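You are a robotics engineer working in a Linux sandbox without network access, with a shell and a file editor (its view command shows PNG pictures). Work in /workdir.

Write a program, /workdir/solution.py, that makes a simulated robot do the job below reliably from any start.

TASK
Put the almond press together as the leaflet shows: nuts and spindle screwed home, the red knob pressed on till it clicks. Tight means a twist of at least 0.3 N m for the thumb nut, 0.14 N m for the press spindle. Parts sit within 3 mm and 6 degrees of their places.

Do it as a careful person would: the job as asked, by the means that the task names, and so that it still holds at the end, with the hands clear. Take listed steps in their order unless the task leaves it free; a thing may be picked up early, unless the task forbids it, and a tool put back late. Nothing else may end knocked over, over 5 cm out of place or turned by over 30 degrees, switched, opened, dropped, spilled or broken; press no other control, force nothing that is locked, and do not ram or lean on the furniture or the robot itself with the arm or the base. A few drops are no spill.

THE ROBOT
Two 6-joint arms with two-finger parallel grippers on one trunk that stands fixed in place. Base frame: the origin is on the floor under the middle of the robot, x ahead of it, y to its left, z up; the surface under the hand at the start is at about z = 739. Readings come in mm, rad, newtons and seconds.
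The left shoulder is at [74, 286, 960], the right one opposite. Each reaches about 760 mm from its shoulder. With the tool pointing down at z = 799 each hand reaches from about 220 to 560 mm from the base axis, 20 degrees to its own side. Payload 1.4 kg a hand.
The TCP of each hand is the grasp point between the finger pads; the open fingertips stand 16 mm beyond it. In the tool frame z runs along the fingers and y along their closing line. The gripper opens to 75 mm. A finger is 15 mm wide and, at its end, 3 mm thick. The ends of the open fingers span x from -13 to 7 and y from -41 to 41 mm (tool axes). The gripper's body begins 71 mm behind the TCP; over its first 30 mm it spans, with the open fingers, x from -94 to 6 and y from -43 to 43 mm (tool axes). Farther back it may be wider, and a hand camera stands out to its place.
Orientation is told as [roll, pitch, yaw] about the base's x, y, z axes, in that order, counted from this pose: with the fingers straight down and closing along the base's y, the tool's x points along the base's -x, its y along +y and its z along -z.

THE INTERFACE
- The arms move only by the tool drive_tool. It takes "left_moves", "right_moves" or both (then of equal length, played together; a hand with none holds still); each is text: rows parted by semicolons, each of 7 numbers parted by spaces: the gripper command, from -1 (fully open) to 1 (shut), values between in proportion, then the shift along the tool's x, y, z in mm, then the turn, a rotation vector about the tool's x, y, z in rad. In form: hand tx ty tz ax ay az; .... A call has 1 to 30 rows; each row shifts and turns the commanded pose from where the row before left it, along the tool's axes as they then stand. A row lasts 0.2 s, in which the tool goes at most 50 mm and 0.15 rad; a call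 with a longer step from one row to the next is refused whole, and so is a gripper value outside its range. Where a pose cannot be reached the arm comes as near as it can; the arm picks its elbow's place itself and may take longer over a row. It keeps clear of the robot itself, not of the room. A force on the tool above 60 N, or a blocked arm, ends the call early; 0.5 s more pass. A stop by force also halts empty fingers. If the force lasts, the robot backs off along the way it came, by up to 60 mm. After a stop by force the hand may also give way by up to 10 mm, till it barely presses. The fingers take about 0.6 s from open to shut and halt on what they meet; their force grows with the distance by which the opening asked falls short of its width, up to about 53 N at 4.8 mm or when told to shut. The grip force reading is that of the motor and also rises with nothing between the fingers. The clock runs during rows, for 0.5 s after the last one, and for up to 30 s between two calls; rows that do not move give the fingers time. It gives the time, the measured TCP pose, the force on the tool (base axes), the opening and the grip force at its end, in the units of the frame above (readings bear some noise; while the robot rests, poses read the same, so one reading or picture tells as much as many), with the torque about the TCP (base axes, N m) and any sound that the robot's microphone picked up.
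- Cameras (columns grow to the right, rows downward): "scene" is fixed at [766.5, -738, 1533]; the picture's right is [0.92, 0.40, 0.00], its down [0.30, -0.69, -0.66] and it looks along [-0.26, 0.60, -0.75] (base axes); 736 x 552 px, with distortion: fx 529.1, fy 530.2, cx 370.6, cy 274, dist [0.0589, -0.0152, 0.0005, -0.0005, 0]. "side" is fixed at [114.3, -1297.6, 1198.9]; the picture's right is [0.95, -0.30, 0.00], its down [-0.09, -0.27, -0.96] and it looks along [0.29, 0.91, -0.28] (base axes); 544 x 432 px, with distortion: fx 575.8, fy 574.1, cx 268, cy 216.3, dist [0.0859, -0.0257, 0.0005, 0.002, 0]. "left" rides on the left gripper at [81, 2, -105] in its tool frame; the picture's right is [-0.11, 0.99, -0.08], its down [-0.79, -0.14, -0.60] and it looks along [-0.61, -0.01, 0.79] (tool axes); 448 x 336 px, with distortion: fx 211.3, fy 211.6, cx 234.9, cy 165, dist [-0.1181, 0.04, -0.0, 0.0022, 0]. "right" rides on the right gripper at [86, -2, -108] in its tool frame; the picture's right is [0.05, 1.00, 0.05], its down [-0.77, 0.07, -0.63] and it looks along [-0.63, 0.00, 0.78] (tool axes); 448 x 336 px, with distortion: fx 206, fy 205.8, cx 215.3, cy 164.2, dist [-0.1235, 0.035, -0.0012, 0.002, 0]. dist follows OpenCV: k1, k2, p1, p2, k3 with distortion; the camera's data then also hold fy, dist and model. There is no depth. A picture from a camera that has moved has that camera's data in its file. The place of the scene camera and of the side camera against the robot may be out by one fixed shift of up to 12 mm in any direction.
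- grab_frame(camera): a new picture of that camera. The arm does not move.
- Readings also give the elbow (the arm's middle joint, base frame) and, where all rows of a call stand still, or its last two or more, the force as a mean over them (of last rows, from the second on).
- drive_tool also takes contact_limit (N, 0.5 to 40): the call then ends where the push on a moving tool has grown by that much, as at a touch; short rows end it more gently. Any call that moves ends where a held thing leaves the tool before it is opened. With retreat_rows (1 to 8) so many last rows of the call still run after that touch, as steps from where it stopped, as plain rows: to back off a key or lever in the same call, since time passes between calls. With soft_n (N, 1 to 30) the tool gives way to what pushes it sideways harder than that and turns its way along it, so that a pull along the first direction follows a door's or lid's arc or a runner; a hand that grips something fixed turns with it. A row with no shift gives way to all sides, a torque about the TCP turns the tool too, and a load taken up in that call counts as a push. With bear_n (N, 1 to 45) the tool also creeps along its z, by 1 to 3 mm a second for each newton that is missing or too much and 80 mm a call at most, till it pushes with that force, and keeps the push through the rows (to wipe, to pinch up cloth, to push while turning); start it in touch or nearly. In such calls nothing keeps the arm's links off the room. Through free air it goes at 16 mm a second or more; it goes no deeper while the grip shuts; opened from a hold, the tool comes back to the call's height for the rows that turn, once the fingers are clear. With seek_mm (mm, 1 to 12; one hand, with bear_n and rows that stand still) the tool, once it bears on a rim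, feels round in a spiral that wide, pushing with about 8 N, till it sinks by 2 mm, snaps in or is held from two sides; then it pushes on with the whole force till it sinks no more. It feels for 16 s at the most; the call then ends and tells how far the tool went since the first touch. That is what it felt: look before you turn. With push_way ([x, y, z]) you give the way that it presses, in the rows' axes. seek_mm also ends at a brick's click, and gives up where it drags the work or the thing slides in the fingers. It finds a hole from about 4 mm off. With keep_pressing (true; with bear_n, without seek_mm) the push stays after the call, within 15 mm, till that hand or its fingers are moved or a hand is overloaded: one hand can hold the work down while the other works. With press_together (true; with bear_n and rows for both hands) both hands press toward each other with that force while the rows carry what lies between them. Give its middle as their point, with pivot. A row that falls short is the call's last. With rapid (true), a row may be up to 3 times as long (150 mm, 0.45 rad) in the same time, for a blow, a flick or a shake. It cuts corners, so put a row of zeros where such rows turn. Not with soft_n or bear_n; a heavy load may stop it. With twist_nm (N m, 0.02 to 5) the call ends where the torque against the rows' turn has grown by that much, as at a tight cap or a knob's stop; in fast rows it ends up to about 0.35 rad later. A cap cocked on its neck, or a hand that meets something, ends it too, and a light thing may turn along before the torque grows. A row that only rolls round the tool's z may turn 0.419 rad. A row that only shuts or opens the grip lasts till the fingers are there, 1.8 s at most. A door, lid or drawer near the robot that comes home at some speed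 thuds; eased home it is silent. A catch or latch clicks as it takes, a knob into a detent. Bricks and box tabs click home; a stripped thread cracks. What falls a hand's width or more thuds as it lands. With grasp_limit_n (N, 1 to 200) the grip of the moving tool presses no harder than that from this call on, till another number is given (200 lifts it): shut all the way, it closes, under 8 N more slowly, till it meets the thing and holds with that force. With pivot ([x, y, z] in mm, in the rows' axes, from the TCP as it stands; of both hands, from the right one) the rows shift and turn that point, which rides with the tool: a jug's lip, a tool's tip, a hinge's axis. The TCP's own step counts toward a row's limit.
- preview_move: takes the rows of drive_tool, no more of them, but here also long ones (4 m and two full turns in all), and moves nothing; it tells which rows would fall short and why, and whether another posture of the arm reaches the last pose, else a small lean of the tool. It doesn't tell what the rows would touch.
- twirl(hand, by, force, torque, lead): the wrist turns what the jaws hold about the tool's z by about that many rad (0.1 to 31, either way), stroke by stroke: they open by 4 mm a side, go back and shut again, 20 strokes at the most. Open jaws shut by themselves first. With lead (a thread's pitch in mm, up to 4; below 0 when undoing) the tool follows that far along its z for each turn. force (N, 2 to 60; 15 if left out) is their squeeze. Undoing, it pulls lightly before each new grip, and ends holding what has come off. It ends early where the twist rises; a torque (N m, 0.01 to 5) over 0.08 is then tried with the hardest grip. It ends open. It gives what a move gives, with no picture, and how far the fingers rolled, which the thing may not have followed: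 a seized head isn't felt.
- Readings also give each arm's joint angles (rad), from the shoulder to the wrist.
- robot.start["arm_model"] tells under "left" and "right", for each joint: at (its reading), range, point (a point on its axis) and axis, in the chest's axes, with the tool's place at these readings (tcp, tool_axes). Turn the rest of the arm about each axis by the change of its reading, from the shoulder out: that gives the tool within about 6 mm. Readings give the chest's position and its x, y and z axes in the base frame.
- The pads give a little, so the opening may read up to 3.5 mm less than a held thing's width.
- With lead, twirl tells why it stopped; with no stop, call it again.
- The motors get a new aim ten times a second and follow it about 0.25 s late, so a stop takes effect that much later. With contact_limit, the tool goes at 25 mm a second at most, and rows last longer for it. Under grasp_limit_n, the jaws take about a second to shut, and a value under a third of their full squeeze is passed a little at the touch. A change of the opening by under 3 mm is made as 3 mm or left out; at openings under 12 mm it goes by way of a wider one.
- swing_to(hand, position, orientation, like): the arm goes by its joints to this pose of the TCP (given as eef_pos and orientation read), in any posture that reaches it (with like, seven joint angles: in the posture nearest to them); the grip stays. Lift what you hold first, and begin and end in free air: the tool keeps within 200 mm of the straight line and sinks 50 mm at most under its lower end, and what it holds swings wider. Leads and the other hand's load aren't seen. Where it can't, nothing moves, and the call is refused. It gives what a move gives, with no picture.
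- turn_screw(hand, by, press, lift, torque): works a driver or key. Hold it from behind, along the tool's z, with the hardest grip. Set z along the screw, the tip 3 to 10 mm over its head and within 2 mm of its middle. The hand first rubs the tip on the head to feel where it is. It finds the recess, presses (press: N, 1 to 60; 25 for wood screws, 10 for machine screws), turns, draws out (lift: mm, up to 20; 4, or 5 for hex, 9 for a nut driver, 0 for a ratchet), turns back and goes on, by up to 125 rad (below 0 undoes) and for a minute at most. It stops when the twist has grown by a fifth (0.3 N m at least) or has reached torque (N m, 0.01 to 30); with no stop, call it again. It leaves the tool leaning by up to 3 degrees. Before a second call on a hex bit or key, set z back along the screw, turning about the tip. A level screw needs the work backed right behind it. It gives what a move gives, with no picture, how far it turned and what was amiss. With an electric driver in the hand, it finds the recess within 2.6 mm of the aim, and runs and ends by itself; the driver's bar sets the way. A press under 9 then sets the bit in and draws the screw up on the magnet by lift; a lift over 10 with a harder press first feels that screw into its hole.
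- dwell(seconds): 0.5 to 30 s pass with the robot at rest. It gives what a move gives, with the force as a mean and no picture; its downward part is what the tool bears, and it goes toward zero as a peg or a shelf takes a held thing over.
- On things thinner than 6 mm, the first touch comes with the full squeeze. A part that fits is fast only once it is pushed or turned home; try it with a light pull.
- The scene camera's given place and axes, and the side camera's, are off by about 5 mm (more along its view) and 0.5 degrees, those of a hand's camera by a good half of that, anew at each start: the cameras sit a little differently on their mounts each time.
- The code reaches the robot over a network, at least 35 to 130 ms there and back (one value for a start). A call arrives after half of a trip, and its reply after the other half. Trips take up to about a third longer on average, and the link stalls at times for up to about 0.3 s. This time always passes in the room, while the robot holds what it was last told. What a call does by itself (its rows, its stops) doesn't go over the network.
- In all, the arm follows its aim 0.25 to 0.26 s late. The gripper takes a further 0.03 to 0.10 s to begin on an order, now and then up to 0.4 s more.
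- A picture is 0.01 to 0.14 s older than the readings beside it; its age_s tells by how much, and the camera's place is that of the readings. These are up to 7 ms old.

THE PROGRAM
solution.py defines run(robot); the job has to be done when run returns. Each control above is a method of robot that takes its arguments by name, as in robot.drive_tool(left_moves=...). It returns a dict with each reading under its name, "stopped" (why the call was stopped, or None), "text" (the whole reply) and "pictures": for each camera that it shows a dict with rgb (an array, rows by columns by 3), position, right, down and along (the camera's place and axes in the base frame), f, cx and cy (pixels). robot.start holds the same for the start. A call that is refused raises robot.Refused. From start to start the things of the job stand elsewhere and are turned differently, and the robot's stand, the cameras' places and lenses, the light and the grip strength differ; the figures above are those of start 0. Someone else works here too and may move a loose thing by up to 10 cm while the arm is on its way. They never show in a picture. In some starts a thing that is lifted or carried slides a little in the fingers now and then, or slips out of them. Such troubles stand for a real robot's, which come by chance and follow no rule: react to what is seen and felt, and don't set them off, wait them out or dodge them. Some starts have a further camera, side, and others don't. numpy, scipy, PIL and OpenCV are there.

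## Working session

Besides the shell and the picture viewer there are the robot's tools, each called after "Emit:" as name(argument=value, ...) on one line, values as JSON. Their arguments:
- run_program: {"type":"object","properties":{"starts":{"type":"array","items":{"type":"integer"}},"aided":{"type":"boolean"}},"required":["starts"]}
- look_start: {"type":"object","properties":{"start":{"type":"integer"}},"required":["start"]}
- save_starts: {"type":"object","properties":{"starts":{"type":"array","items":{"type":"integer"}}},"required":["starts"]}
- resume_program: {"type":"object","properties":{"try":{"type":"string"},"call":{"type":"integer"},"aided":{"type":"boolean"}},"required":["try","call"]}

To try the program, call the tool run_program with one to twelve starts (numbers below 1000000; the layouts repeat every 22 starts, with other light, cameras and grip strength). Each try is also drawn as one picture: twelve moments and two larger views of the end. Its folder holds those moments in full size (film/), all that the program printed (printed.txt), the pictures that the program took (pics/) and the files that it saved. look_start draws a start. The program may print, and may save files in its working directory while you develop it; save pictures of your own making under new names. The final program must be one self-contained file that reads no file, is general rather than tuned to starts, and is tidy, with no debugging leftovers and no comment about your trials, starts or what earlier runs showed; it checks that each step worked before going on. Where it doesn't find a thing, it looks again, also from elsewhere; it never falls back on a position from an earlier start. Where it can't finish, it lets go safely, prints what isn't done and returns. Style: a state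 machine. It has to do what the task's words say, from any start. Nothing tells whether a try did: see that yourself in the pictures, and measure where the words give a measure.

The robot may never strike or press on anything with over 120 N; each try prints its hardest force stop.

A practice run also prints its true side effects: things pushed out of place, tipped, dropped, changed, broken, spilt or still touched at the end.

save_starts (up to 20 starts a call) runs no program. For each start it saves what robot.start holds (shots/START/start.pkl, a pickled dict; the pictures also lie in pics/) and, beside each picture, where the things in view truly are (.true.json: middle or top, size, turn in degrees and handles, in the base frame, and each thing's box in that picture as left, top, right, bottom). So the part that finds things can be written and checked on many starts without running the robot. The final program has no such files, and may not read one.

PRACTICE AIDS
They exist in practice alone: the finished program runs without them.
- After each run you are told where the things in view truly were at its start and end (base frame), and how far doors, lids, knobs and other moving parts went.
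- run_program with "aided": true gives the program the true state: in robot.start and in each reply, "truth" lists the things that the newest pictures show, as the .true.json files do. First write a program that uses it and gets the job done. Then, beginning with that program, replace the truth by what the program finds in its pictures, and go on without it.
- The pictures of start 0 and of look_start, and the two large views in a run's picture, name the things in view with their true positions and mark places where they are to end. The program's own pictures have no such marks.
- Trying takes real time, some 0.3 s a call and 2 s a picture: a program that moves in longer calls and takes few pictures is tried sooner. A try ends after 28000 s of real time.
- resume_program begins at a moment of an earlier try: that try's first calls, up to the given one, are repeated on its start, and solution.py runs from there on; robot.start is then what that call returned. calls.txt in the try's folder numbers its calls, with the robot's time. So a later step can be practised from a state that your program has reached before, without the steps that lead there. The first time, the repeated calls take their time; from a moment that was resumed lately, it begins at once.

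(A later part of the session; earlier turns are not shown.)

```bash
cd /workdir && cat src/75_handling.py src/80_arranging.py src/85_fastening.py src/90_job.py
```

```text
# ---------------------------------------------------------------- picking up and setting down

class Seat:
    """Where a part belongs: a place on its host, and how deep it goes in or over from the top."""

    def __init__(self, kind, host, place, depth):
        self.kind, self.host, self.place, self.nominal_depth = kind, host, place, depth

    @property
    def depth(self):
        return self.nominal_depth * self.host.scale.value[0]

    def pose(self, height=0.0):
        base = self.host.parent if self.host.seat else self.host
        return pose(base.T[:3, :3], self.host.point(*self.place)[:3, 3] + height * UP)


def grasp(arm, T, rise, width, squeeze):
    """Comes straight down on a tool pose and shuts the jaws on something of about this width."""
    above = shift(z=rise) @ T
    arm.follow(arm.line(above, 40.0), settle=3)
    arm.move(T, speed=30.0, within=1.5)
    arm.shut(squeeze)
    if not max(width - 5, 0.4) < arm.opening < width + 4.5:
        raise Trouble(f"the jaws shut to {arm.opening:.1f} mm, not to {width:.0f}")


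def pick(plan, thing):
    """Takes a thing up after a close look. False, with nothing touched, if the plan no longer suits."""
    arm, hold, rise = plan.arm, HOLDS[thing.kind], headroom(thing)
    world, planned = arm.world, thing.T @ plan.grip
    arm.asked = WIDE_OPEN
    travel(arm, arm.solve(shift(z=rise) @ planned))
    if not still_there(world, arm.side, thing):
        search(world, thing)
        return False
    T = thing.T @ plan.grip
    if norm(gap(planned, T) * [1, 1, 0.5, 0, 0, 60]) > 8 or np.isnan(arm.solve(np.array([T, shift(z=rise) @ T]))).any():
        return False
    arm.asked = gape(thing.kind)
    grasp(arm, T, rise - 8, hold.width * world.size, hold.squeeze)
    bite, ideal = pose(p=BITE), inv(plan.grip)
    slid = gap(bite, inv(arm.T) @ T @ bite) * [1, 0, 1, 0, 1, 0]
    thing.put(arm, arm.T @ nudge(bite, slid) @ inv(bite) @ ideal, np.zeros(6))
    thing.loosen(thing.play(BITE, [1.2, 0.4, 1.0, 0.012, 0.025, 0.02] if hold.width > 5 else [1.2, 0.8, 1, 0.05, 0.04, 0.1]))
    arm.held, arm.load, thing.seat = thing, hold.weight, None
    arm.follow(arm.line(shift(z=rise) @ T, 35.0))
    return True


def let_go(arm, parent, T):
    """Opens the jaws round the held thing, which is to rest at about the pose T, and draws the hand off upward."""
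    thing = arm.held
    arm.held, arm.load = None, 0.0
    thing.put(parent, T, flat(1.2, 0.015, 0.05, 0.0) if parent is arm.world.table else flat(1.0, 0.015, 1.2, 0.02))
    arm.open(gape(thing.kind) - 4)
    withdraw(arm, 60.0 if thing.kind == "tube" else 35.0)


def withdraw(arm, rise):
    """Lifts the hand straight up, as far as the arm goes."""
    path = arm.solve(np.array([shift(z=share * rise) @ arm.T for share in eased(2 + int(rise / 8))]))
    path = path[~np.isnan(path[:, 0])]
    if len(path):
        arm.follow(path, touching=True)


def carry(arm, target):
    """Takes the held thing to a pose in free air, and sees how it sits in the jaws by now."""
    thing, world = arm.held, arm.world
    travel(arm, arm.through([target @ inv(thing.value)])[0])
    picture = world.picture(arm.side)
    world.anchor(picture, but=[thing])
    world.track(picture, thing, [thing.play(BITE, k * np.array([1, 0.1, 1, 0.01, 0.03, 0.005])) for k in (0.5, 4)])


def set_down(arm, targets):
    """Sets the held thing on the table at one of some poses."""
    thing, world = arm.held, arm.world
    target = inv(world.table.T) @ targets[handiest(arm, targets, 30)]
    carry(arm, shift(z=30) @ world.table.T @ target)
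    target = world.table.T @ target
    arm.move(shift(z=6) @ target @ inv(thing.value), speed=30.0)
    arm.follow(arm.line(shift(z=-3) @ target @ inv(thing.value), 10.0), touching=True)
    let_go(arm, world.table, pose(target[:3, :3], [*thing.at[:2], target[2, 3]]))
    if not still_there(world, arm.side, thing):
        search(world, thing)


class Fitting:
    """Brings the held part into its seat, watched by both hands' cameras and the fixed one."""

    def __init__(self, arm, seat):
        self.arm, self.world, self.thing, self.seat = arm, arm.world, arm.held, seat
        turns = spins(HOLDS[seat.kind].turns)
        self.turn = turns[handiest(arm, seat.pose() @ turns, seat.depth + 14)]
        self.cameras = [arm.side, "scene"]

    def tool(self, height, aside=(0, 0)):
        """The tool pose that has the part so high above its seat."""
        return shift(*aside) @ self.seat.pose(height) @ self.turn @ inv(self.thing.value)

    def height(self):
        return self.thing.at[2] - self.seat.pose()[2, 3]

    def watch(self):
        parts = [thing for thing in self.world.known() if thing.seat or thing.kind == "base" or thing is self.thing]
        return measure(self.world, self.cameras, parts)[self.thing]

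    def approach(self):
        arm, helper = self.arm, self.world.other(self.arm)
        carry(arm, self.seat.pose(self.seat.depth + 14) @ self.turn)
        if look_at(helper, self.thing.at, [self.thing, self.seat.host], unlike=arm.camera.T[:3, 3]):
            self.cameras.append(helper.side)
        self.watch()

    def line_up(self, aside):
        """Sets the wrist so that a dip of the shoulder alone leads the part into the seat's mouth."""
        arm = self.arm
        for attempt in range(6):
            mouth = arm.pinpoint(self.tool(self.seat.depth, aside), self.thing.value[:3, 3])
            if attempt == 5 or norm((mouth - arm.q)[3:] * [250, 180, 80]) < 0.45:
                return mouth
            arm.turn_joints(np.concatenate([arm.q[:3], mouth[3:]]), 2, settle=4)

    def dip(self, mouth, depth):
        goal, reach = self.arm.q, self.arm.reach(self.thing.at) - 20
        goal[1] = mouth[1] + depth / reach
        self.arm.turn_joints(goal, 2 + int(abs(goal[1] - self.arm.q[1]) * reach / 1.6), touching=True)

    def enter(self):
        """Pecks at the mouth, looking anew each time and trying ever further round it, till the part goes in."""
        arm, thing, depth = self.arm, self.thing, self.seat.depth
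        for attempt in range(12):
            aside = 0.9 * math.sqrt(max(attempt - 1, 0)) * heading(2.4 * attempt)[:2]
            arm.move(self.tool(depth + 4.5, aside), speed=20.0, within=2.0)
            self.watch()
            self.dip(self.line_up(aside), min(depth + 3, 8))
            if self.height() < max(depth - 4, 1.8):
                return
            thing.loosen(thing.play(BITE, [0.5, 0.1, 0.5, 0.01, 0.02, 0.003]))
            withdraw(arm, 5)
        raise Trouble(f"the {thing.kind} does not go in")

    def lower(self):
        """Takes the part down to the bottom of its seat, with a small circling where it sticks."""
        arm = self.arm
        arm.follow(arm.line(self.tool(-3), 18.0), touching=True)
        for radius in (2, 3.5, 5):
            if self.height() < 2.5:
                return
            circle = [self.tool(max(self.height() - 8, -3), radius * heading(a)[:2]) for a in np.linspace(0, 2 * PI, 12)]
            arm.follow(arm.through([arm.T, *circle]), touching=True)
            arm.follow(arm.line(self.tool(-3), 18.0), touching=True)

    def release(self):
        self.thing.seat = self.seat
        let_go(self.arm, self.world.the("base"), pose(p=self.thing.at - self.seat.pose()[:3, 3]) @ self.seat.pose() @ self.turn)
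        self.watch()
# ---------------------------------------------------------------- making room and bringing things within reach

FINISHED_PRESS = [*SHAPES["base"][:2], Round(MESH, 49, BLOCK_Z, 135, at=(0, AXIS_Y)),
                  box(GREEN, (-94, 94), (AXIS_Y - 16, AXIS_Y + 16), (BLOCK_Z, ROD_Z)),
                  Round(STEEL, 14, ROD_Z, 265, at=(0, AXIS_Y))]
THREADS = np.array([(0, AXIS_Y, 0), (-ROD_X, AXIS_Y, 0), (ROD_X, AXIS_Y, 0)])
BASE_CORNERS = np.array([(x, y, 0) for x in (-95, 95) for y in (-95, 95)])


def site_margin(world, sites):
    """By how many mm the base, at each of some poses, stands on the table with its threads under an upright hand."""
    threads, corners = (apply(sites, world.size * points) for points in (THREADS, BASE_CORNERS))
    reach = np.array([arm.reach(threads) for arm in world.arms.values()])
    turnable = np.minimum([378, 425, 425] - reach, reach - 215).max(0).min(-1)
    return np.minimum(turnable, np.minimum(world.top.inside(corners) + 5, corners[..., 0] - 175).min(-1))


def lane_gaps(base, sites, points):
    """How near the base comes to some points, by stage of its straight way and by site."""
    places = apply(inv(base.T), points)[:, :2]
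    ways = np.linspace(0, 1, 12)[:, None, None] * apply(inv(base.T), sites[:, :3, 3])[:, :2]
    return abs(places - ways[:, :, None]).max(-1) - 95 * base.scale.value[0]


def choose_site(world):
    """Where the base is best drawn to, and the parts that are in its way."""
    base = world.the("base")
    spots = CELLS[::3, ::3].reshape(-1, 2)
    sites = pose(base.T[:3, :3], np.column_stack([spots, np.full(len(spots), base.at[2])]))
    sites = np.concatenate([base.T[None][site_margin(world, base.T[None]) > 0], sites[site_margin(world, sites) > 15]])
    axes = apply(sites, THREADS[:1])[:, 0]
    far_reach = np.max([arm.reach(axes) for arm in world.arms.values()], axis=0)
    ways = norm(sites[:, :3, 3] - base.at)
    costs, in_way = 0.003 * ways + 3.0 * (ways > 0) + 0.012 * np.maximum(far_reach - 440, 0), {}
    for thing in world.known():
        if thing.kind not in ("base", "tube") and not thing.seat:
            gaps = lane_gaps(base, sites, thing.body().skin()).min(-1)
            if thing.kind in HOLDS:
                in_way[thing] = (gaps < np.minimum(gaps[0] - 1, 22)).any(0)
                costs += in_way[thing] + 0.5 * np.clip(1 - gaps[-1] / 70, 0, 1)
            else:
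                costs += 20 * (gaps < np.minimum(gaps[0] - 1, 22)).any(0) + 2 * np.clip(1 - gaps[-1] / 90, 0, 1)
    if not len(costs) or costs.min() > 20:
        raise Trouble("there is no place for the base within reach")
    return sites[costs.argmin()], [thing for thing, blocks in in_way.items() if blocks[costs.argmin()]]


def free_places(world, thing, site, count):
    """Poses for a thing on the table, with room about them and off the base's way to its site; and their drawbacks."""
    base, cells = world.the("base"), CELLS[:140:2, ::2]
    points = np.column_stack([cells.reshape(-1, 2), np.full(cells[..., 0].size, world.level + 8)])
    room = np.min([lane_gaps(base, site[None], points).min((0, 1)) - 10, world.top.inside(points) + 20, points[:, 0] - 160,
                   *(other.body().distance(points) for other in world.known() if other is not thing)], axis=0)
    reach = np.min([arm.reach(points) for arm in world.arms.values()], axis=0)
    spots = world.rng.permutation(points[(room > 35) & (abs(reach - 380) < 130)])[:12 * count]
    places = pose(rz(world.rng.uniform(0, 2 * PI, len(spots))), spots - 8 * UP) @ resting(thing)
    index = np.rint((apply(places, thing.body(np.eye(4)).skin())[..., :2] - cells[0, 0]) / (2 * CELL)).astype(int)
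    gaps = room[np.ravel_multi_index(index.T, cells.shape[:2], mode="clip")].min(0)
    order = np.argsort(-np.minimum(gaps, 45), kind="stable")[:count]
    order = order[gaps[order] > 15]
    return places[order], 20 / np.minimum(gaps[order], 80) + 0.0005 * norm(spots[order] - thing.at)


def resting(thing):
    return SPINDLE_LYING if thing.kind == "spindle" else np.eye(4)


def plan_relay(world, ways, site, seat=None):
    """A plan to take a thing, and a pose to set it down at from which it can go on to its seat. None if there is none."""
    thing = ways.thing
    places, drawbacks = free_places(world, thing, site, 30 if len(ways.turns) > 1 else 40 if thing.kind == "pan" else 400)
    if not len(places):
        return None
    there = ways.efforts(places[:, None] @ ways.turns, 35, [Body(FINISHED_PRESS, site, world.size)]).min(2)
    bringing = (ways.taking.min(1)[:, None] + there).min((0, 2))
    onward = (there + (ways.fitting(seat)[:, None] if seat else 0)).min((0, 2))
    best = (bringing + np.minimum(onward, 30 + 0.01 * norm(places[:, :3, 3] - site[:3, 3])) + drawbacks).argmin()
    plan = ways.plan(there[:, best])
    return plan and (plan, places[best])


def handles(size):
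    """Grips on the base: the tool's pose in its frame, the width held, and how much worse than the best it steers."""
    for toward, tilt in itertools.product((-PI / 2, PI / 2), TILTS):
        yield grip_pose(size * np.array([0, -18.9, BLOCK_Z + 2]), toward, tilt), 34.2, 0.0
    for rod, toward, tilt, z in itertools.product(THREADS[1:], ALL_ROUND, TILTS, (115, 135, 155)):
        yield grip_pose(size * (rod + z * UP), toward, tilt), 7.6, 2 + 0.01 * z


def drag(world, site):
    """Draws the base over the table to its site."""
    base = world.the("base")
    poses, widths, drawbacks = (np.array(column) for column in zip(*handles(world.size)))
    plans = []
    for arm, width in itertools.product(world.arms.values(), set(widths)):
        spaces = Space(arm, alone=True), Space(arm, but=[base], extra=[base.body(site)], alone=True)
        costs = drawbacks[widths == width] + sum(effort(space, T @ poses[widths == width], 30 if width > 20 else 70, width + 18)
                                                 for space, T in zip(spaces, (base.T, site)))
        plans.append((costs.min(), width, arm, poses[widths == width][costs.argmin()]))
    cost, width, arm, grip = min(plans, key=lambda plan: plan[0])
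    if cost == np.inf:
        raise Trouble("neither hand can take hold of the base")
    rise = 30 if width > 20 else 70
    tuck(world.other(arm))
    arm.asked = WIDE_OPEN
    travel(arm, arm.solve(shift(z=rise) @ base.T @ grip))
    if not still_there(world, arm.side, base):
        search(world, base)
        return
    arm.asked = width + 18
    grasp(arm, base.T @ grip, rise - 8, width * world.size, HARDEST)
    pull = 3.0
    for _ in range(10):
        way = gap(base.T, site) * [1, 1, 0, 0, 0, 1]
        if norm(way[:3]) < 10:
            break
        step, before = way * min(1, 50 / norm(way[:3])), arm.T
        arm.follow(arm.line(nudge(base.T, step) @ grip, 25.0), wrench=np.array([*pull * unit(step[:3]), 0, 0, 0]))
        moved = gap(before, arm.T) * [1, 1, 0, 0, 0, 0]
        pull = np.clip(pull + 0.12 * (step - moved)[:3] @ unit(step[:3]), 0, 10)
        base.correct(moved)
        base.loosen(base.play(arm.T[:3, 3], flat(2, 0.15)))
        measure(world, ["scene", arm.side], [base])
    arm.relax()
    arm.open(width + 18)
    withdraw(arm, rise)
    if not still_there(world, arm.side, base):
        search(world, base)
# ---------------------------------------------------------------- screwing and pressing

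# For each threaded part: where the pads bite on it, its pitch, its way from the thread's start to home,
# the twist (N m) that counts as tight, and the twist to stop at.
Thread = collections.namedtuple("Thread", "bite pitch travel tight enough")
THREADED = {"nut": Thread(12.5, 1.25, 8.0, 0.3, 0.55), "spindle": Thread(63.5, 3.0, 15.0, 0.14, 0.35)}
STROKE = 1.7


def watch_press(world, cameras):
    """Measures the press as it stands, which a hand may have pushed a little."""
    base = world.the("base")
    base.loosen(flat(1.0, 0.012))
    return measure(world, cameras, [base, *(thing for thing in world.known() if thing.seat)])


class Screwing:
    """Turns a part down its thread from above, stroke by stroke."""

    def __init__(self, world, thing):
        self.world, self.thing, self.thread = world, thing, THREADED[thing.kind]
        self.arm = min(world.arms.values(), key=lambda arm: abs(arm.reach(thing.at) - 300))
        self.toward = bearing(thing.at - SHOULDER[self.arm.side])
        self.gape = HOLDS[thing.kind].width + 20

    def tool(self, roll, lift=0.0):
        R = hand_axes(self.toward, 0.0, roll)
        return pose(R, self.thing.at + UP * (self.thread.bite * self.world.size + lift) - R @ BITE)

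    def left(self):
        """How far (mm) the part seems to be from home."""
        return self.thing.at[2] - self.thing.seat.pose(-self.thread.travel)[2, 3]

    def roll(self, start, end, step=0.125, sink=0.0):
        shares = np.linspace(0, 1, 2 + int(abs(end - start) / step))[1:]
        poses = [self.tool(start + share * (end - start), -share * sink) for share in shares]
        self.arm.follow(self.arm.through(poses), settle=0, touching=True)

    def shut(self, squeeze):
        self.arm.shut(squeeze)
        if abs(self.arm.opening - HOLDS[self.thing.kind].width * self.world.size) > 4:
            raise Trouble(f"the jaws missed the {self.thing.kind}")

    def come(self):
        arm = self.arm
        tuck(self.world.other(arm))
        arm.asked = self.gape
        travel(arm, arm.through([self.tool(-STROKE, 25)])[0])
        watch_press(self.world, [arm.side, "scene"])
        arm.move(self.tool(-STROKE), speed=30.0, within=2.0)

    def stroke(self, squeeze):
        """One turn of the wrist, with a squeeze so light that the pads slip once the part is home."""
        sink = min(self.thread.pitch * STROKE / PI, max(self.left(), 0))
        self.shut(squeeze)
        self.roll(-STROKE, STROKE, sink=sink + 0.5)
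        self.thing.correct(np.array([0, 0, -sink, 0, 0, 0]))
        self.thing.loosen(flat(0.1, height=0.3 * self.thread.pitch, tip=0.003))
        self.arm.open(self.gape)
        self.roll(STROKE, -STROKE)
        watch_press(self.world, [self.arm.side])

    def twist(self):
        """The wrist's torque about the fingers, with its friction."""
        return STIFFNESS[5] * (self.arm.aim[5] - self.arm.motor[5])

    def tighten(self):
        """Turns on in small steps with the hardest grip. Gives the greatest twist that the part has taken."""
        self.roll(-STROKE, -0.5)
        self.roll(-0.5, -0.4, 0.025)
        friction, most = self.twist(), 0.0
        self.shut(HARDEST)
        for angle in np.arange(-0.35, 0.46, 0.05):
            self.roll(angle - 0.05, angle, 0.025)
            most = max(most, self.twist() - friction)
            if most >= self.thread.enough:
                break
        self.roll(angle, angle - max(self.twist() - friction, 0) / STIFFNESS[5])
        self.arm.open(self.gape)
        self.roll(angle, -STROKE)
        watch_press(self.world, [self.arm.side, "scene"])
        return most

    def leave(self):
        withdraw(self.arm, 35)


def press_on(world, thing):
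    """Presses a part down with the shut fingertips, harder and harder. True once it has clicked."""
    arm = min(world.arms.values(), key=lambda arm: arm.reach(thing.at))

    def tool(height):
        # At this tilt the push runs through the wrist.
        R = hand_axes(bearing(thing.at - SHOULDER[arm.side]), 0.17)
        return pose(R, thing.point(z=15)[:3, 3] + height * UP - R @ [6, 0, 15])

    tuck(world.other(arm))
    arm.asked = 8.0
    travel(arm, arm.through([tool(15)])[0])
    watch_press(world, [arm.side, "scene"])
    arm.move(tool(4), speed=20.0, within=2.0)
    arm.follow(arm.line(tool(-2), 10.0), touching=True)
    for force in range(8, 50, 8):
        if "click" not in world.heard:
            arm.follow(arm.through([tool(-3)] * 4), wrench=np.array([0, 0, -force, 0, 0, 0]))
    arm.relax()
    withdraw(arm, 25)
    return "click" in world.heard
# ---------------------------------------------------------------- the job

# The leaflet's steps: the part, what it goes on, its place there, and how deep it goes in or over.
STEPS = [
    ("cup", "base", (0, RING_Y, SHELF_Z + 1.3), 3), ("strainer", "cup", (0, 0, 21.5), 14),
    ("pan", "base", (0, AXIS_Y, BLOCK_Z + 1.2), 7), ("sieve", "pan", (0, 0, 4.5), 12), ("basket", "pan", (0, 0, 8), 8),
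    ("ram", "basket", (0, 0, 0.5), 57), ("cap", "ram", (0, 0, 57), 8),
    *[("tube", "base", (x, AXIS_Y, BLOCK_Z + 1), 127.5) for x in (-ROD_X, ROD_X)], ("yoke", "base", (0, AXIS_Y, 172.7), 26.3),
    *[("nut", "base", (x, AXIS_Y, 193), 6) for x in (-ROD_X, ROD_X)],
    ("spindle", "yoke", (0, 0, -8.5), 28), ("knob", "spindle", (0, 0, 74), 5.5)]


class Job:
    """The state machine. Each state is a method that does its step, checks it and returns the next state."""

    def __init__(self, robot):
        self.world = world = World(robot)
        self.seats = [Seat(kind, world.the(host), place, depth) for kind, host, place, depth in STEPS]
        self.state = self.look_round
        self.site = self.thing = self.plan = self.stopover = None

    def look_round(self):
        for arm in self.world.arms.values():
            arm.take_over()
        for stray in (0.0, 0.3, 0.3):
            survey(self.world, stray)
            missing = [thing.kind for thing in self.world.things if not thing.found]
            if not missing:
                return self.make_room
        raise Trouble(f"the {missing[0]} is not to be seen")

    def make_room(self):
        world = self.world
        self.site, in_way = choose_site(world)
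        for self.thing in in_way:
            relay = plan_relay(world, Grips(world, self.thing), self.site)
            if relay:
                self.plan, self.stopover = relay
                return self.take
        if in_way:
            raise Trouble("the base's way cannot be cleared")
        return self.draw_base if norm(self.site[:3, 3] - world.the("base").at) > 0 else self.choose

    def draw_base(self):
        drag(self.world, self.site)
        return self.make_room

    def choose(self):
        if not self.seats:
            return None
        world, seat = self.world, self.seats[0]
        self.thing = next(thing for thing in world.all(seat.kind) if not thing.seat)
        ways = Grips(world, self.thing)
        self.plan, self.stopover = ways.plan(ways.fitting(seat)), None
        if not self.plan:
            relay = plan_relay(world, ways, world.the("base").T, seat)
            if not relay:
                raise Trouble(f"the {seat.kind} is out of reach")
            self.plan, self.stopover = relay
        return self.take

    def take(self):
        tuck(self.world.other(self.plan.arm))
        if not pick(self.plan, self.thing):
            return self.make_room
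        return self.fit if self.stopover is None else self.put_aside

    def put_aside(self):
        set_down(self.plan.arm, self.stopover @ grips(self.thing)[1])
        return self.make_room

    def fit(self):
        fitting = Fitting(self.plan.arm, self.seats[0])
        fitting.approach()
        fitting.enter()
        fitting.lower()
        fitting.release()
        return self.screw if self.thing.kind in THREADED else self.press if self.thing.kind == "knob" else self.tick_off

    def screw(self):
        screwing = Screwing(self.world, self.thing)
        thread = screwing.thread
        screwing.come()
        for squeeze in (12, 16, 22, 30, 30):
            for _ in range(1 + math.ceil(max(screwing.left(), 0.1) * PI / (thread.pitch * STROKE))):
                screwing.stroke(squeeze)
            if screwing.tighten() >= thread.tight + 0.05:
                screwing.leave()
                return self.tick_off
        raise Trouble(f"the {self.thing.kind} does not get tight")

    def press(self):
        if not press_on(self.world, self.thing):
            raise Trouble("the knob has not clicked")
        return self.tick_off

    def tick_off(self):
        self.seats.pop(0)
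        self.world.heard = ""
        return self.choose

    def step(self):
        self.state = self.state()


def run(robot):
    job = Job(robot)
    while job.state:
        job.step()
```

```bash
cd /workdir && cat dev/x_job.py dev/hooks.py dev/l.sh dev/m.py dev/build.py dev/t_plan.py dev/x_e1.py dev/lib.py dev/plot.py; ls runs ck | head -100
```

```text
import sys,os,time,pickle,traceback,re; sys.path.insert(0,'/workdir/dev')
exec(open('/workdir/dev/aids.py').read())
np.set_printoptions(precision=1,suppress=True,linewidth=200)
USUAL=re.compile(r'^(t:|left_|right_|chest |left joints allow|right joints allow)')
class D: n=0; last=None; lastn=0; truth={}; pending=[]; w=None; f=None; depth=0; job=None; ov=True
def log(*a): print('%4d %5.0f'%(D.n,D.last['t']),' '*D.depth+' '.join(str(x) for x in a),file=D.f,flush=True)
class Dev:
    def __init__(s,r): s.r=r; s.start=r.start; s.Refused=r.Refused
    def __getattr__(s,name):
        f=getattr(s.r,name)
        def g(**kw):
            if name!='grab_frame': flush()
            try: r=f(**kw)
            except s.Refused as e: log('REFUSED',name,e); raise
            D.n+=1
            if name!='grab_frame':
                D.last,D.lastn=r,D.n
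                odd=[l for l in r['text'].splitlines() if l.strip() and not USUAL.match(l)]
                if odd: log('[%s]'%name,' | '.join(odd)[:400])
            if r.get('truth'):
                new={}
                for t in r['truth']: new.setdefault(t['name'],[]).append(dict(t,n=D.n))
                for k,v in new.items(): D.truth[k]=v+[o for o in sorted(D.truth.get(k,[]),key=lambda o:-min(math.dist(o['centre'],x['centre']) for x in v))][:max(0,len(D.truth.get(k,[]))-len(v))]
            return r
        return g
def flush():
    for n,p in D.pending:
        if D.ov and D.w.known(): cv2.imwrite('ov%04d_%s.jpg'%(n,p.camera),overlay(D.w,p)[...,::-1])
    D.pending=[]
def key(r): return '%.1f_%s'%(r['t'],'_'.join('%.0f'%x for x in [*r['left_eef_pos'],*r['right_eef_pos']]))
def true_of(t):
    c=[x for v in D.truth.values() for x in v if KIND.get(x['name'])==t.kind]
    return min(c,key=lambda x:math.dist(x['centre'],centre(t))) if c else None
def err(t):
    x=true_of(t); return centre(t)-x['centre'] if x else np.full(3,np.nan)
def tell(t,ref=None):
    x=true_of(t); ref=ref or D.w.the('base')
    s='%s at %s lean %.1f'%(t.kind,t.at.round(),np.degrees(lean(t.T)))
    if x: s+=' | relerr %s tilt %s yaw %s/%.0f%s'%(err(t)-(err(ref) if ref is not t else 0),x['tilt'],x['yaw'],np.degrees(bearing(t.T[:3,0])),'' if x['n']>=D.lastn else ' STALE')
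    return s
class Pk(pickle.Pickler):
    def persistent_id(s,o):
        if isinstance(o,Dev): return 'ROBOT'
        if isinstance(o,type) and globals().get(o.__name__) is o and o.__module__==Job.__module__: return o.__name__
class Upk(pickle.Unpickler):
    def persistent_load(s,n): return D.robot if n=='ROBOT' else globals()[n]
def wrapf(owner,name,after=None,before=None):
    f=owner[name] if isinstance(owner,dict) else getattr(owner,name)
    def g(*a,**k):
        if before: log('>',name,before(*a,**k))
        D.depth+=1
        try: r=f(*a,**k)
        finally: D.depth-=1
        if after: log('<',name,after(r,*a,**k))
        return r
    g.__name__=name
    if isinstance(owner,dict): owner[name]=g
    else: setattr(owner,name,g)
_picture=World.picture
def picture(s,c):
    p=_picture(s,c); D.pending.append((D.n,p)); return p
World.picture=picture
def force(a): return 'F %s M %s'%(np.array(D.last[a.side+'_ft_force']),D.last[a.side+'_wrist_torque'])
G=globals()
exec(open('/workdir/dev/hooks.py').read())
def run(robot):
    D.f=open('dev.log','w'); D.robot=R=Dev(robot); D.last=robot.start
    if robot.start['t']>0:
        import glob
        vec=lambda k:np.array([float(x) for x in k.split('_')]); me=vec(key(robot.start))
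        path=min(glob.glob('/workdir/ck/*.pkl'),key=lambda p:norm((vec(p.split('/')[-1][:-4])-me)*[3,1,1,1,1,1,1]))
        job,D.n,D.truth=Upk(open(path,'rb')).load(); D.lastn=D.n; job.world.read(robot.start); log('RESUME',path,key(robot.start)); refresh(job)
    else: job=Job(R)
    D.w,D.job=job.world,job
    try:
        while job.state:
            flush(); w=job.world; w.reply={k:v for k,v in w.reply.items() if k!='pictures'}
            path='/workdir/ck/%s.pkl'%key(D.last)
            if D.n and not os.path.exists(path): Pk(open(path,'wb')).dump((job,D.lastn,D.truth))
            log('== %s %s (ck %d) cpu %.0f'%(job.state.__name__,job.thing.kind if job.thing else '',D.lastn,time.process_time()))
            if stop_at(job): break
            job.step()
    except Exception: log(traceback.format_exc()); print(traceback.format_exc()[-300:])
    for c in ('left','right','scene'): job.world.picture(c)
    flush(); log('END')
    for t in job.world.known():
        if t.seat: log(tell(t),'seat off',t.at-t.seat.pose()[:3,3],true_of(t) and true_of(t)['foot_top_z'])
def off(f): return 'off %s h %.1f %s'%((f.thing.at-f.seat.pose()[:3,3])[:2],f.height(),force(f.arm))
wrapf(G,'survey',lambda r,w,*a,**k:'size %.3f level %.1f '%(w.size,w.level)+tell(w.the('base')))
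wrapf(G,'choose_site',lambda r,w:(r[0][:2,3],[t.kind for t in r[1]]))
wrapf(G,'still_there',lambda r,w,c,t:(r,tell(t),'size %.3f level %.1f'%(w.size,w.level)))
wrapf(World,'track',lambda r,w,p,t,d:(t.kind,r and round(r,2)))
wrapf(G,'measure',lambda r,w,c,ts:' '.join('%s %.2f'%(t.kind,q) for t,q in r.items())+(' '+tell(ts[0]) if len(ts)==1 else ''))
wrapf(G,'grasp',lambda r,a,T,*x:'%s miss %s open %.1f tilt %.0f q %s %s'%(a.side,gap(a.T,T)[:3],a.opening,180-np.degrees(lean(T)),a.q,force(a)))
wrapf(G,'carry',lambda r,a,T:tell(a.held)+' q %s'%a.q)
wrapf(G,'search',lambda r,w,t:tell(t),lambda w,t:t.kind)
wrapf(G,'look_at',lambda r,a,p,*x,**k:(r,'dist %.0f'%norm(a.camera.T[:3,3]-p)))
wrapf(Fitting,'watch',lambda r,f:off(f)+' '+tell(f.thing,f.seat.host))
for n in ('line_up','dip','lower'): wrapf(Fitting,n,lambda r,f,*a:off(f))
def truez(t):
    x=true_of(t); b=true_of(D.w.the('base')); return 'true %s yaw %s tilt %s base %s %s'%(x['foot_top_z'],x['yaw'],x['tilt'],b['centre'][:2],b['yaw']) if x else ''
wrapf(Screwing,'stroke',lambda r,s,*a:'left %.1f %s'%(s.left(),truez(s.thing)))
TW=[]
_tw=Screwing.twist
def tw(s): TW.append('%.2f/%.2f'%(_tw(s),D.last[s.arm.side+'_wrist_torque'][2])); return _tw(s)
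Screwing.twist=tw
wrapf(Screwing,'tighten',lambda r,s:'%.2f left %.1f %s\n%d '%(r,s.left(),truez(s.thing),D.n)+' '.join(TW.pop(0) for _ in list(TW)))
wrapf(G,'press_on',lambda r,w,t:(r,truez(t)))
def refresh(job):
    for a in job.world.arms.values(): a.__dict__.setdefault('push',np.zeros(6))
    job.seats=[Seat(k,job.world.the(h),p,d) for k,h,p,d in STEPS][len(STEPS)-len(job.seats):]
def stop_at(job): return False
_send=Arm.send
def send(s,aims,**k):
    _send(s,aims,**k)
    w=np.array([*D.last.get(s.side+'_mean force',D.last[s.side+'_ft_force']),*D.last[s.side+'_wrist_torque']])
    d=(s.aim-s.motor+s.give(s.motor,w))*1000
    if abs(d[:3]).max()>14: log('AIM?',d,k)
Arm.send=send
#!/bin/bash
# l.sh RUN [from-call] [to-call]: compact log
awk -v a=${2:-0} -v b=${3:-99999} '($1+0>=a && $1+0<=b) || /Trouble|Error/' /workdir/runs/$1*/dev.log | grep -v '^ *File\|^ *[~^]\|< measure.*cup\|track\|== choose\|look_at' | sed -E 's/ M \[[^]]*\]//; s/ at \[[^]]*\]//; s/ yaw [-0-9.]+\/[-0-9]+//; s/ +/ /g; s/\[ /[/g; s/cpu [0-9]+//; s/, .size.*//' | cut -c1-170
"""m.py RUN cols scale n1 n2 ... : montage of overlays"""
import sys,glob,cv2; sys.path.insert(0,'/workdir/dev'); from mont import mont
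run=glob.glob('/workdir/runs/%s*'%sys.argv[1])[0]; fs=[f for n in sys.argv[4:] for k in (range(int(n.split('-')[0]),int(n.split('-')[-1])+1)) for f in glob.glob('%s/ov%04d_*'%(run,k))]
mont([cv2.imread(f)[...,::-1][:672,:896] if 'scene' not in f else cv2.imread(f)[...,::-1][200:872,250:1146] for f in fs],int(sys.argv[2]),'/workdir/v/a.png',float(sys.argv[3]),[f.split('/')[-1] for f in fs])
import glob,sys
def source(upto='99'):
    return '\n\n'.join(open(f).read().rstrip('\n')+'\n' for f in sorted(glob.glob('/workdir/src/*.py')) if f.split('/')[-1][:2]<=upto)
if __name__=='__main__':
    s=source()
    for f in sys.argv[1:]: s+='\n\n'+open(f).read()
    open('/workdir/solution.py','w').write(s); compile(s,'solution.py','exec'); print(len(s.splitlines()),'lines')
"""Dry run of the planners on the surveyed layouts."""
exec(open('/workdir/dev/lib.py').read()); exec(open('/workdir/dev/plot.py').read())
def tiltof(T): return round(np.degrees(np.arccos(-T[2,2])))
ims=[]
for i in map(int,sys.argv[1:]):
    w=pickle.load(open(f'/tmp/d{i}.pkl','rb'))[0]; w.walls=w.top.walls(); t0=time.time(); out=[]
    for t in w.things: t.seat=None
    base=w.the('base')
    try:
        for n in range(12):
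            site,way=choose_site(w)
            if not way: break
            for t in way:
                r=plan_relay(w,Grips(w,t),site)
                if r: break
            else: raise Trouble('cannot clear %s'%[t.kind for t in way])
            out.append('~%s'%t.kind); t.put(w.table,r[1],flat(1))
        out.append('site %s'%site[:2,3].round())
        poses, widths, drawbacks = (np.array(column) for column in zip(*handles(w.size)))
        for arm, width in itertools.product(w.arms.values(), set(widths)):
            spaces = Space(arm, alone=True), Space(arm, but=[base], extra=[base.body(site)], alone=True)
            costs = drawbacks[widths == width] + sum(effort(space, T @ poses[widths == width], 30 if width > 20 else 70, width + 18) for space, T in zip(spaces, (base.T, site)))
            if costs.min()<99: out.append('%s%d:%.1f'%(arm.side[0],width,costs.min()))
        old=base.T; base.put(w.table,site,flat(1)); im=topdown(w,[old],.3); cv2.putText(im,str(i),(5,20),0,.7,(255,0,0),2); ims.append(im)
        for kind,host,place,depth in STEPS:
            seat=Seat(kind,w.the(host),place,depth); t=next(t for t in w.all(kind) if not t.seat); s=kind+':'
            for n in range(3 if t.found else 0):
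                g=Grips(w,t); f=g.fitting(seat); p=g.plan(f)
                if p: s+='%s%d/%.1f'%(p.arm.side[0],tiltof(p.grip),p.cost); break
                if f.min()==np.inf: s+='NOFIT'; break
                r=plan_relay(w,g,site,seat)
                if not r: s+='RAKE'; break
                s+='>'+r[0].arm.side[0]+'>'; t.put(w.table,r[1],flat(1))
            out.append(s); t.put(base,seat.pose(),flat(1)); t.seat=seat; t.found=True
    except Trouble as e: out.append('TROUBLE %s'%e)
    print(i,'%.0fs'%(time.time()-t0),' '.join(out),flush=True)
mont(ims,4,'/workdir/v/a.png')
_send=Arm.send
def send(s,aims,**k):
    try: _send(s,aims,**k)
    finally: log('aims max',np.max(aims,0).round(3).tolist(),'last',aims[-1].round(3).tolist(),'motor',s.motor.round(3).tolist(),D.last[s.side+'_joint angles'])
Arm.send=send
_to=Arm.take_over
def to(s): log(D.last['text']); _to(s)
Arm.take_over=to
_st=Screwing.stroke
def st(s,q):
    _st(s,q); raise Trouble('enough')
Screwing.stroke=st
import os; os.environ['OPENBLAS_NUM_THREADS']='1'
import sys,time,pickle,glob; sys.path.insert(0,'/workdir/dev')
import geo; from mont import mont
for f in sorted(glob.glob('/workdir/src/*.py')): exec(compile(open(f).read(),f,'exec'))
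exec(open('/workdir/dev/aids.py').read())
def topdown(w,marks=(),k=0.36):
    H,W=int(1000*k),int(1560*k); im=np.full((H,W,3),255,np.uint8)
    P=lambda p:np.int32(np.stack([(720-np.asarray(p)[...,1])*k,(1000-np.asarray(p)[...,0])*k],-1))
    t=w.top; R=rz(t.yaw)[:2,:2]
    cv2.polylines(im,[P(np.array([(t.near,t.left),(t.near+700,t.left),(t.near+700,t.right),(t.near,t.right)])@R.T)],True,(150,150,150))
    cv2.polylines(im,[P([(0,445),(172,445),(172,-445),(0,-445)])],True,(0,0,0))
    for s in SHOULDER.values():
        for r in (400,680): cv2.circle(im,tuple(map(int,P(s))),int(r*k),(200,200,255),1)
    C={WOOD:(170,120,60),BRASS:(210,180,0),STEEL:(120,130,150),GREEN:(0,110,60),RED:(220,0,0),BLACK:(0,0,0),CREAM:(220,210,190),MESH:(90,90,90),SHINE:(120,130,200)}
    for th in w.known():
        b=th.body()
        for s in sorted(b.solids,key=lambda s:s.middle[2]):
            pts=s.corners if hasattr(s,'corners') else np.array([s.at+s.r*heading(a)+UP*z for a in np.linspace(0,6.28,16) for z in (s.z0,s.z1)])
            h=cv2.convexHull(P(apply(b.T,pts*b.scale))); cv2.fillPoly(im,[h],C[s.stuff]); cv2.polylines(im,[h],True,(60,60,60))
        if th.kind in('cup','sieve','basket','ram','strainer'): cv2.putText(im,th.kind[:3],tuple(map(int,P(th.at)+[8,-8])),0,.35,(0,0,200))
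    for T in marks:
        cv2.polylines(im,[P(apply(T,[(-95,-95,0),(95,-95,0),(95,95,0),(-95,95,0),(-95,-26,0),(95,-26,0),(-95,-26,0)]))],True,(255,0,255))
    return im
ck:
1013.8_339_130_1039_328_-75_978.pkl
114.8_280_256_1053_398_-286_966.pkl
126.5_280_257_1054_325_-74_958.pkl
1288.5_339_130_1040_323_-64_950.pkl
155.0_478_236_807_263_-262_1055.pkl
159.3_281_256_1053_354_-284_966.pkl
180.0_281_256_1053_276_-214_817.pkl
197.0_440_-87_825_276_-88_945.pkl
231.6_281_262_1055_561_-4_800.pkl
234.8_480_-97_978_476_-288_836.pkl
261.8_412_20_902_438_-94_836.pkl
268.2_295_266_1059_493_148_811.pkl
291.2_282_264_1057_283_89_791.pkl
312.5_543_-162_936_473_-285_851.pkl
335.9_277_-26_948_396_-164_886.pkl
344.4_296_263_1055_428_-67_802.pkl
364.7_317_295_795_264_-258_1059.pkl
418.6_355_-129_876_276_-210_962.pkl
418.6_355_-129_876_276_-211_961.pkl
443.9_462_77_831_265_-261_1057.pkl
444.0_460_78_828_227_-420_1056.pkl
488.1_322_-137_913_227_-421_1056.pkl
512.3_617_135_836_227_-421_1056.pkl
566.5_358_-129_933_226_-238_1007.pkl
589.2_288_308_1058_390_-373_794.pkl
59.2_280_256_1054_282_-255_1054.pkl
60.0_280_256_1053_281_-257_1054.pkl
626.0_198_-73_1085_357_-137_943.pkl
653.4_286_307_1057_584_-428_873.pkl
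694.0_201_-38_1072_391_-201_936.pkl
717.7_285_308_1055_584_-363_872.pkl
758.0_284_144_1110_324_-72_942.pkl
790.7_286_306_1056_460_-463_790.pkl
845.9_362_77_1082_364_-131_974.pkl
874.6_286_306_1055_298_-384_793.pkl
924.0_314_-37_1086_394_-201_983.pkl
924.0_315_-37_1085_394_-201_983.pkl
945.7_285_306_1055_380_-519_794.pkl
953.8_285_306_1054_377_-520_791.pkl
978.7_167_-16_1076_332_-72_989.pkl
978.7_167_-17_1076_331_-72_989.pkl

runs:
002_start18
003_start0
004_start11
005_start13
005_start18
005_start26
005_start9
006_start0
006_start1
006_start2
006_start3
007_start44
007_start45
007_start46
007_start47
007_start48
007_start49
008_start66
008_start72
008_start73
008_start74
008_start75
008_start76
008_start77
008_start78
009_start79
009_start80
009_start81
009_start82
009_start83
009_start84
009_start85
010_start23
010_start28
011_start28
012_start28
013_start28
014_start28
015_start28
016_start28
017_start28
018_start28
```

View /workdir/start0/pics/000_scene.png

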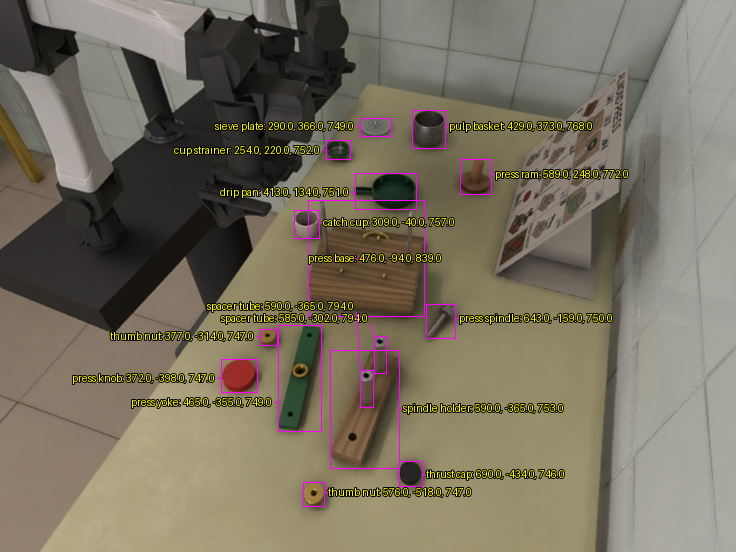

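```bash
cd /workdir && grep -v AIM runs/018_start28/dev.log | cut -c1-260 | tail -60; cat dev/aids.py; ls runs/018_start28 | grep -v ^ov
```

```text
 503  1128 < stroke left 2.6 true [933.0, 950.0] yaw -28.0 tilt 0 base [387.0, -113.0] 117.0
 507  1140  [drive_tool] right hand out of reach, approached as far as the arm can: row 1 (row 1: the arm can't take that pose from this posture; short by 0.0 mm and 0.052 rad)
 510  1148  < measure base 0.72 cup 0.00 strainer 0.91 pan 0.75 sieve 0.00 basket 0.73 ram 0.22 cap 0.72 tube 0.00 yoke 0.71 nut 0.00 tube 0.19 nut 0.87
 510  1148 < stroke left 2.0 true [932.0, 949.0] yaw 139.0 tilt 0 base [387.0, -113.0] 118.0
 513  1159  [drive_tool] right hand out of reach, approached as far as the arm can: row 1 (row 1: the arm can't take that pose from this posture; short by 0.0 mm and 0.052 rad)
 516  1166  < measure base 0.72 cup 0.00 strainer 0.77 pan 0.76 sieve 0.00 basket 0.87 ram 0.17 cap 0.72 tube 0.00 yoke 0.68 nut 0.00 tube 0.21 nut 0.90
 516  1166 < stroke left 1.4 true [932.0, 949.0] yaw -55.0 tilt 0 base [387.0, -113.0] 118.0
 519  1177  [drive_tool] right hand out of reach, approached as far as the arm can: row 1 (row 1: the arm can't take that pose from this posture; short by 0.0 mm and 0.07 rad)
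 522  1185  < measure base 0.70 cup 0.00 strainer 0.73 pan 0.82 sieve 0.00 basket 0.87 ram 0.18 cap 0.72 tube 0.00 yoke 0.66 nut 0.00 tube 0.27 nut 0.85
 522  1185 < stroke left 0.6 true [931.0, 948.0] yaw 125.0 tilt 0 base [387.0, -112.0] 118.0
 526  1196  [drive_tool] right hand out of reach, approached as far as the arm can: row 1 (row 1: the arm can't take that pose from this posture; short by 0.0 mm and 0.07 rad)
 529  1204  < measure base 0.77 cup 0.00 strainer 0.91 pan 0.85 sieve 0.00 basket 0.97 ram 0.14 cap 0.56 tube 0.00 yoke 0.67 nut 0.00 tube 0.20 nut 0.90
 529  1204 < stroke left 0.1 true [931.0, 947.0] yaw -54.0 tilt 0 base [387.0, -113.0] 118.0
 533  1216  [drive_tool] right hand out of reach, approached as far as the arm can: row 1 (row 1: the arm can't take that pose from this posture; short by 0.0 mm and 0.07 rad)
 536  1224  < measure base 0.69 cup 0.00 strainer 0.90 pan 0.89 sieve 0.00 basket 0.88 ram 0.09 cap 0.65 tube 0.00 yoke 0.73 nut 0.00 tube 0.14 nut 0.90
 536  1224 < stroke left -0.5 true [930.0, 947.0] yaw 126.0 tilt 0 base [387.0, -112.0] 118.0
 562  1259  < measure base 0.91 cup 0.63 strainer 0.91 pan 0.90 sieve 0.71 basket 0.87 ram 0.25 cap 0.83 tube 0.81 yoke 0.84 nut 0.87 tube 0.71 nut 0.93
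 562  1259 < tighten 0.07 left -0.8 true [930.0, 947.0] yaw 79.0 tilt 0 base [387.0, -112.0] 118.0
562 0.19/0.05 0.23/0.05 0.26/0.09 0.19/0.11 0.20/0.06 0.19/0.07 0.19/0.10 0.18/0.10 0.16/0.12 0.20/0.12 0.20/0.14 0.16/0.10 0.20/0.10 0.17/0.11 0.18/0.08 0.15/0.09 0.17/0.10 0.19/0.08 0.19/0.08
 564  1270  [drive_tool] stopped in row 25 (right hand): the held thing left the tool; the commanded pose is now the measured one
 565  1271 Traceback (most recent call last):
  File "solution.py", line 2279, in run
    job.step()
    ~~~~~~~~^^
  File "solution.py", line 2189, in step
    self.state = self.state()
                 ~~~~~~~~~~^^
  File "solution.py", line 2172, in screw
    screwing.stroke(squeeze)
    ~~~~~~~~~~~~~~~^^^^^^^^^
  File "solution.py", line 2249, in g
    try: r=f(*a,**k)
           ~^^^^^^^^
  File "solution.py", line 2032, in stroke
    self.roll(-STROKE, STROKE, sink=sink + 0.5)
    ~~~~~~~~~^^^^^^^^^^^^^^^^^^^^^^^^^^^^^^^^^^
  File "solution.py", line 2013, in roll
    self.arm.follow(self.arm.through(poses), settle=0, touching=True)
    ~~~~~~~~~~~~~~~^^^^^^^^^^^^^^^^^^^^^^^^^^^^^^^^^^^^^^^^^^^^^^^^^^
  File "solution.py", line 823, in follow
    self.send(aims + aims[-1:] * settle)
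    ~~~~~~~~~^^^^^^^^^^^^^^^^^^^^^^^^^^^
  File "<string>", line 28, in send
  File "solution.py", line 811, in send
    raise Trouble(f"the {self.side} arm stopped: {reply['stopped'] or 'out of reach'}")
<run_path>.Trouble: the right arm stopped: stopped in row 25 (right hand): the held thing left the tool; the commanded pose is now the measured one

 568  1271 END
 568  1271 cup at [442. -84. 761.] lean 1.3 | relerr [-1.   0.6 -0.1] tilt 0 yaw -20.0/38 seat off [ 0.1 -0.9  1.5] [761.0, 798.0]
 568  1271 strainer at [443. -83. 783.] lean 0.8 | relerr [-0.3  0.7 -0.3] tilt 0 yaw 86.0/28 seat off [ 0.4  1.1 -0.5] [782.0, 808.0]
 568  1271 pan at [ 357. -127.  813.] lean 0.3 | relerr [-1.4 -0.3 -0.1] tilt 0 yaw 117.0/117 seat off [0.1 0.6 1.2] [813.0, 836.0]
 568  1271 sieve at [ 358. -128.  819.] lean 0.4 | relerr [-1.6 -0.5  1.4] tilt 0 yaw -169.0/-2 seat off [ 0.7 -1.   2.9] [817.0, 837.0]
 568  1271 basket at [ 357. -127.  821.] lean 0.3 | relerr [-1.6 -0.3 -1.5] tilt 0 yaw 152.0/-42 seat off [-0.4  0.3  1.6] [822.0, 881.0]
 568  1271 ram at [ 360. -127.  835.] lean 3.3 | relerr [ 0.6 -1.7 12.9] tilt 0 yaw -99.0/-32 seat off [ 2.7 -0.6 -2.4] [822.0, 888.0]
 568  1271 cap at [ 357. -128.  881.] lean 1.1 | relerr [-1.4 -0.6  1.4] tilt 0 yaw 28.0/38 seat off [ -1.7   2.4 -11.2] [880.0, 893.0]
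 568  1271 tube at [ 392. -195.  812.] lean 0.1 | relerr [-0.1  0.6 -1. ] tilt 0 yaw 177.0/108 seat off [-0.5  0.6  0.6] [813.0, 916.0]
 568  1271 yoke at [ 356. -128.  916.] lean 0.6 | relerr [-1.4 -0.7 -0.3] tilt 0 yaw -63.0/-63 seat off [-1.1 -0.7  2.2] [916.0, 937.0]
 568  1271 nut at [ 392. -196.  937.] lean 0.8 | relerr [-0.  -0.4 -1.8] tilt 0 yaw 28.0/78 seat off [-0.5 -0.4  9.9] [938.0, 954.0]
 568  1271 tube at [320. -60. 813.] lean 0.2 | relerr [-1.2 -0.  -0.4] tilt 0 yaw 62.0/138 seat off [-1.2  0.2  1.3] [813.0, 916.0]
 568  1271 nut at [320. -60. 928.] lean 2.9 | relerr [-1.2 -0.5 -2.3] tilt 0 yaw 41.0/108 seat off [-1.3 -0.2 -8.8] [930.0, 946.0]
np.set_printoptions(precision=2,suppress=True,linewidth=200)
KIND={'press base':'base','catch cup':'cup','cup strainer':'strainer','drip pan':'pan','sieve plate':'sieve','pulp basket':'basket','press ram':'ram','thrust cap':'cap','press yoke':'yoke','spacer tube':'tube','press spindle':'spindle','press knob':'knob','thumb nut':'nut','spindle holder':'holder','almond press leaflet':'leaflet'}
HEIGHT=dict(base=200,cup=36.7,strainer=24.9,pan=23,sieve=20.2,basket=57.6,ram=65.3,cap=13.4,yoke=20.2,tube=100.7,spindle=79.7,knob=15.3,nut=16.3,holder=28.8,leaflet=266)
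def centre(t,T=None): return apply(t.T if T is None else T,t.scale.value*[0,dict(pan=-19.7,leaflet=96).get(t.kind,0),HEIGHT[t.kind]/2])
def terr(t,truth,T=None):
    c=[centre(t,T)-x['centre'] for x in truth if KIND.get(x['name'])==t.kind]
    return min(c,key=norm) if c else np.full(3,np.nan)
def overlay(w,pic,z=2,things=None):
    im=cv2.resize(np.clip(pic.rgb-12,0,255).astype('uint8'),None,fx=z,fy=z,interpolation=cv2.INTER_CUBIC)
    for s in w.sightings(pic,(things or w.known())+[Finger(a,s) for a in w.arms.values() for s in(-1,1)]):
        o=s.outline; off,cl=o.match(2)
        for u,f,c in zip(o.pixels,off,cl): cv2.circle(im,tuple(np.rint(((u+.5)*z-.5)*16).astype(int)),10,(0,255,255) if abs(f)<1.2 and c>.25 else (255,0,255),-1,cv2.LINE_AA,4)
    return im
calls.txt
dev.log
film
film.png
pics
printed.txt
solution.py
```

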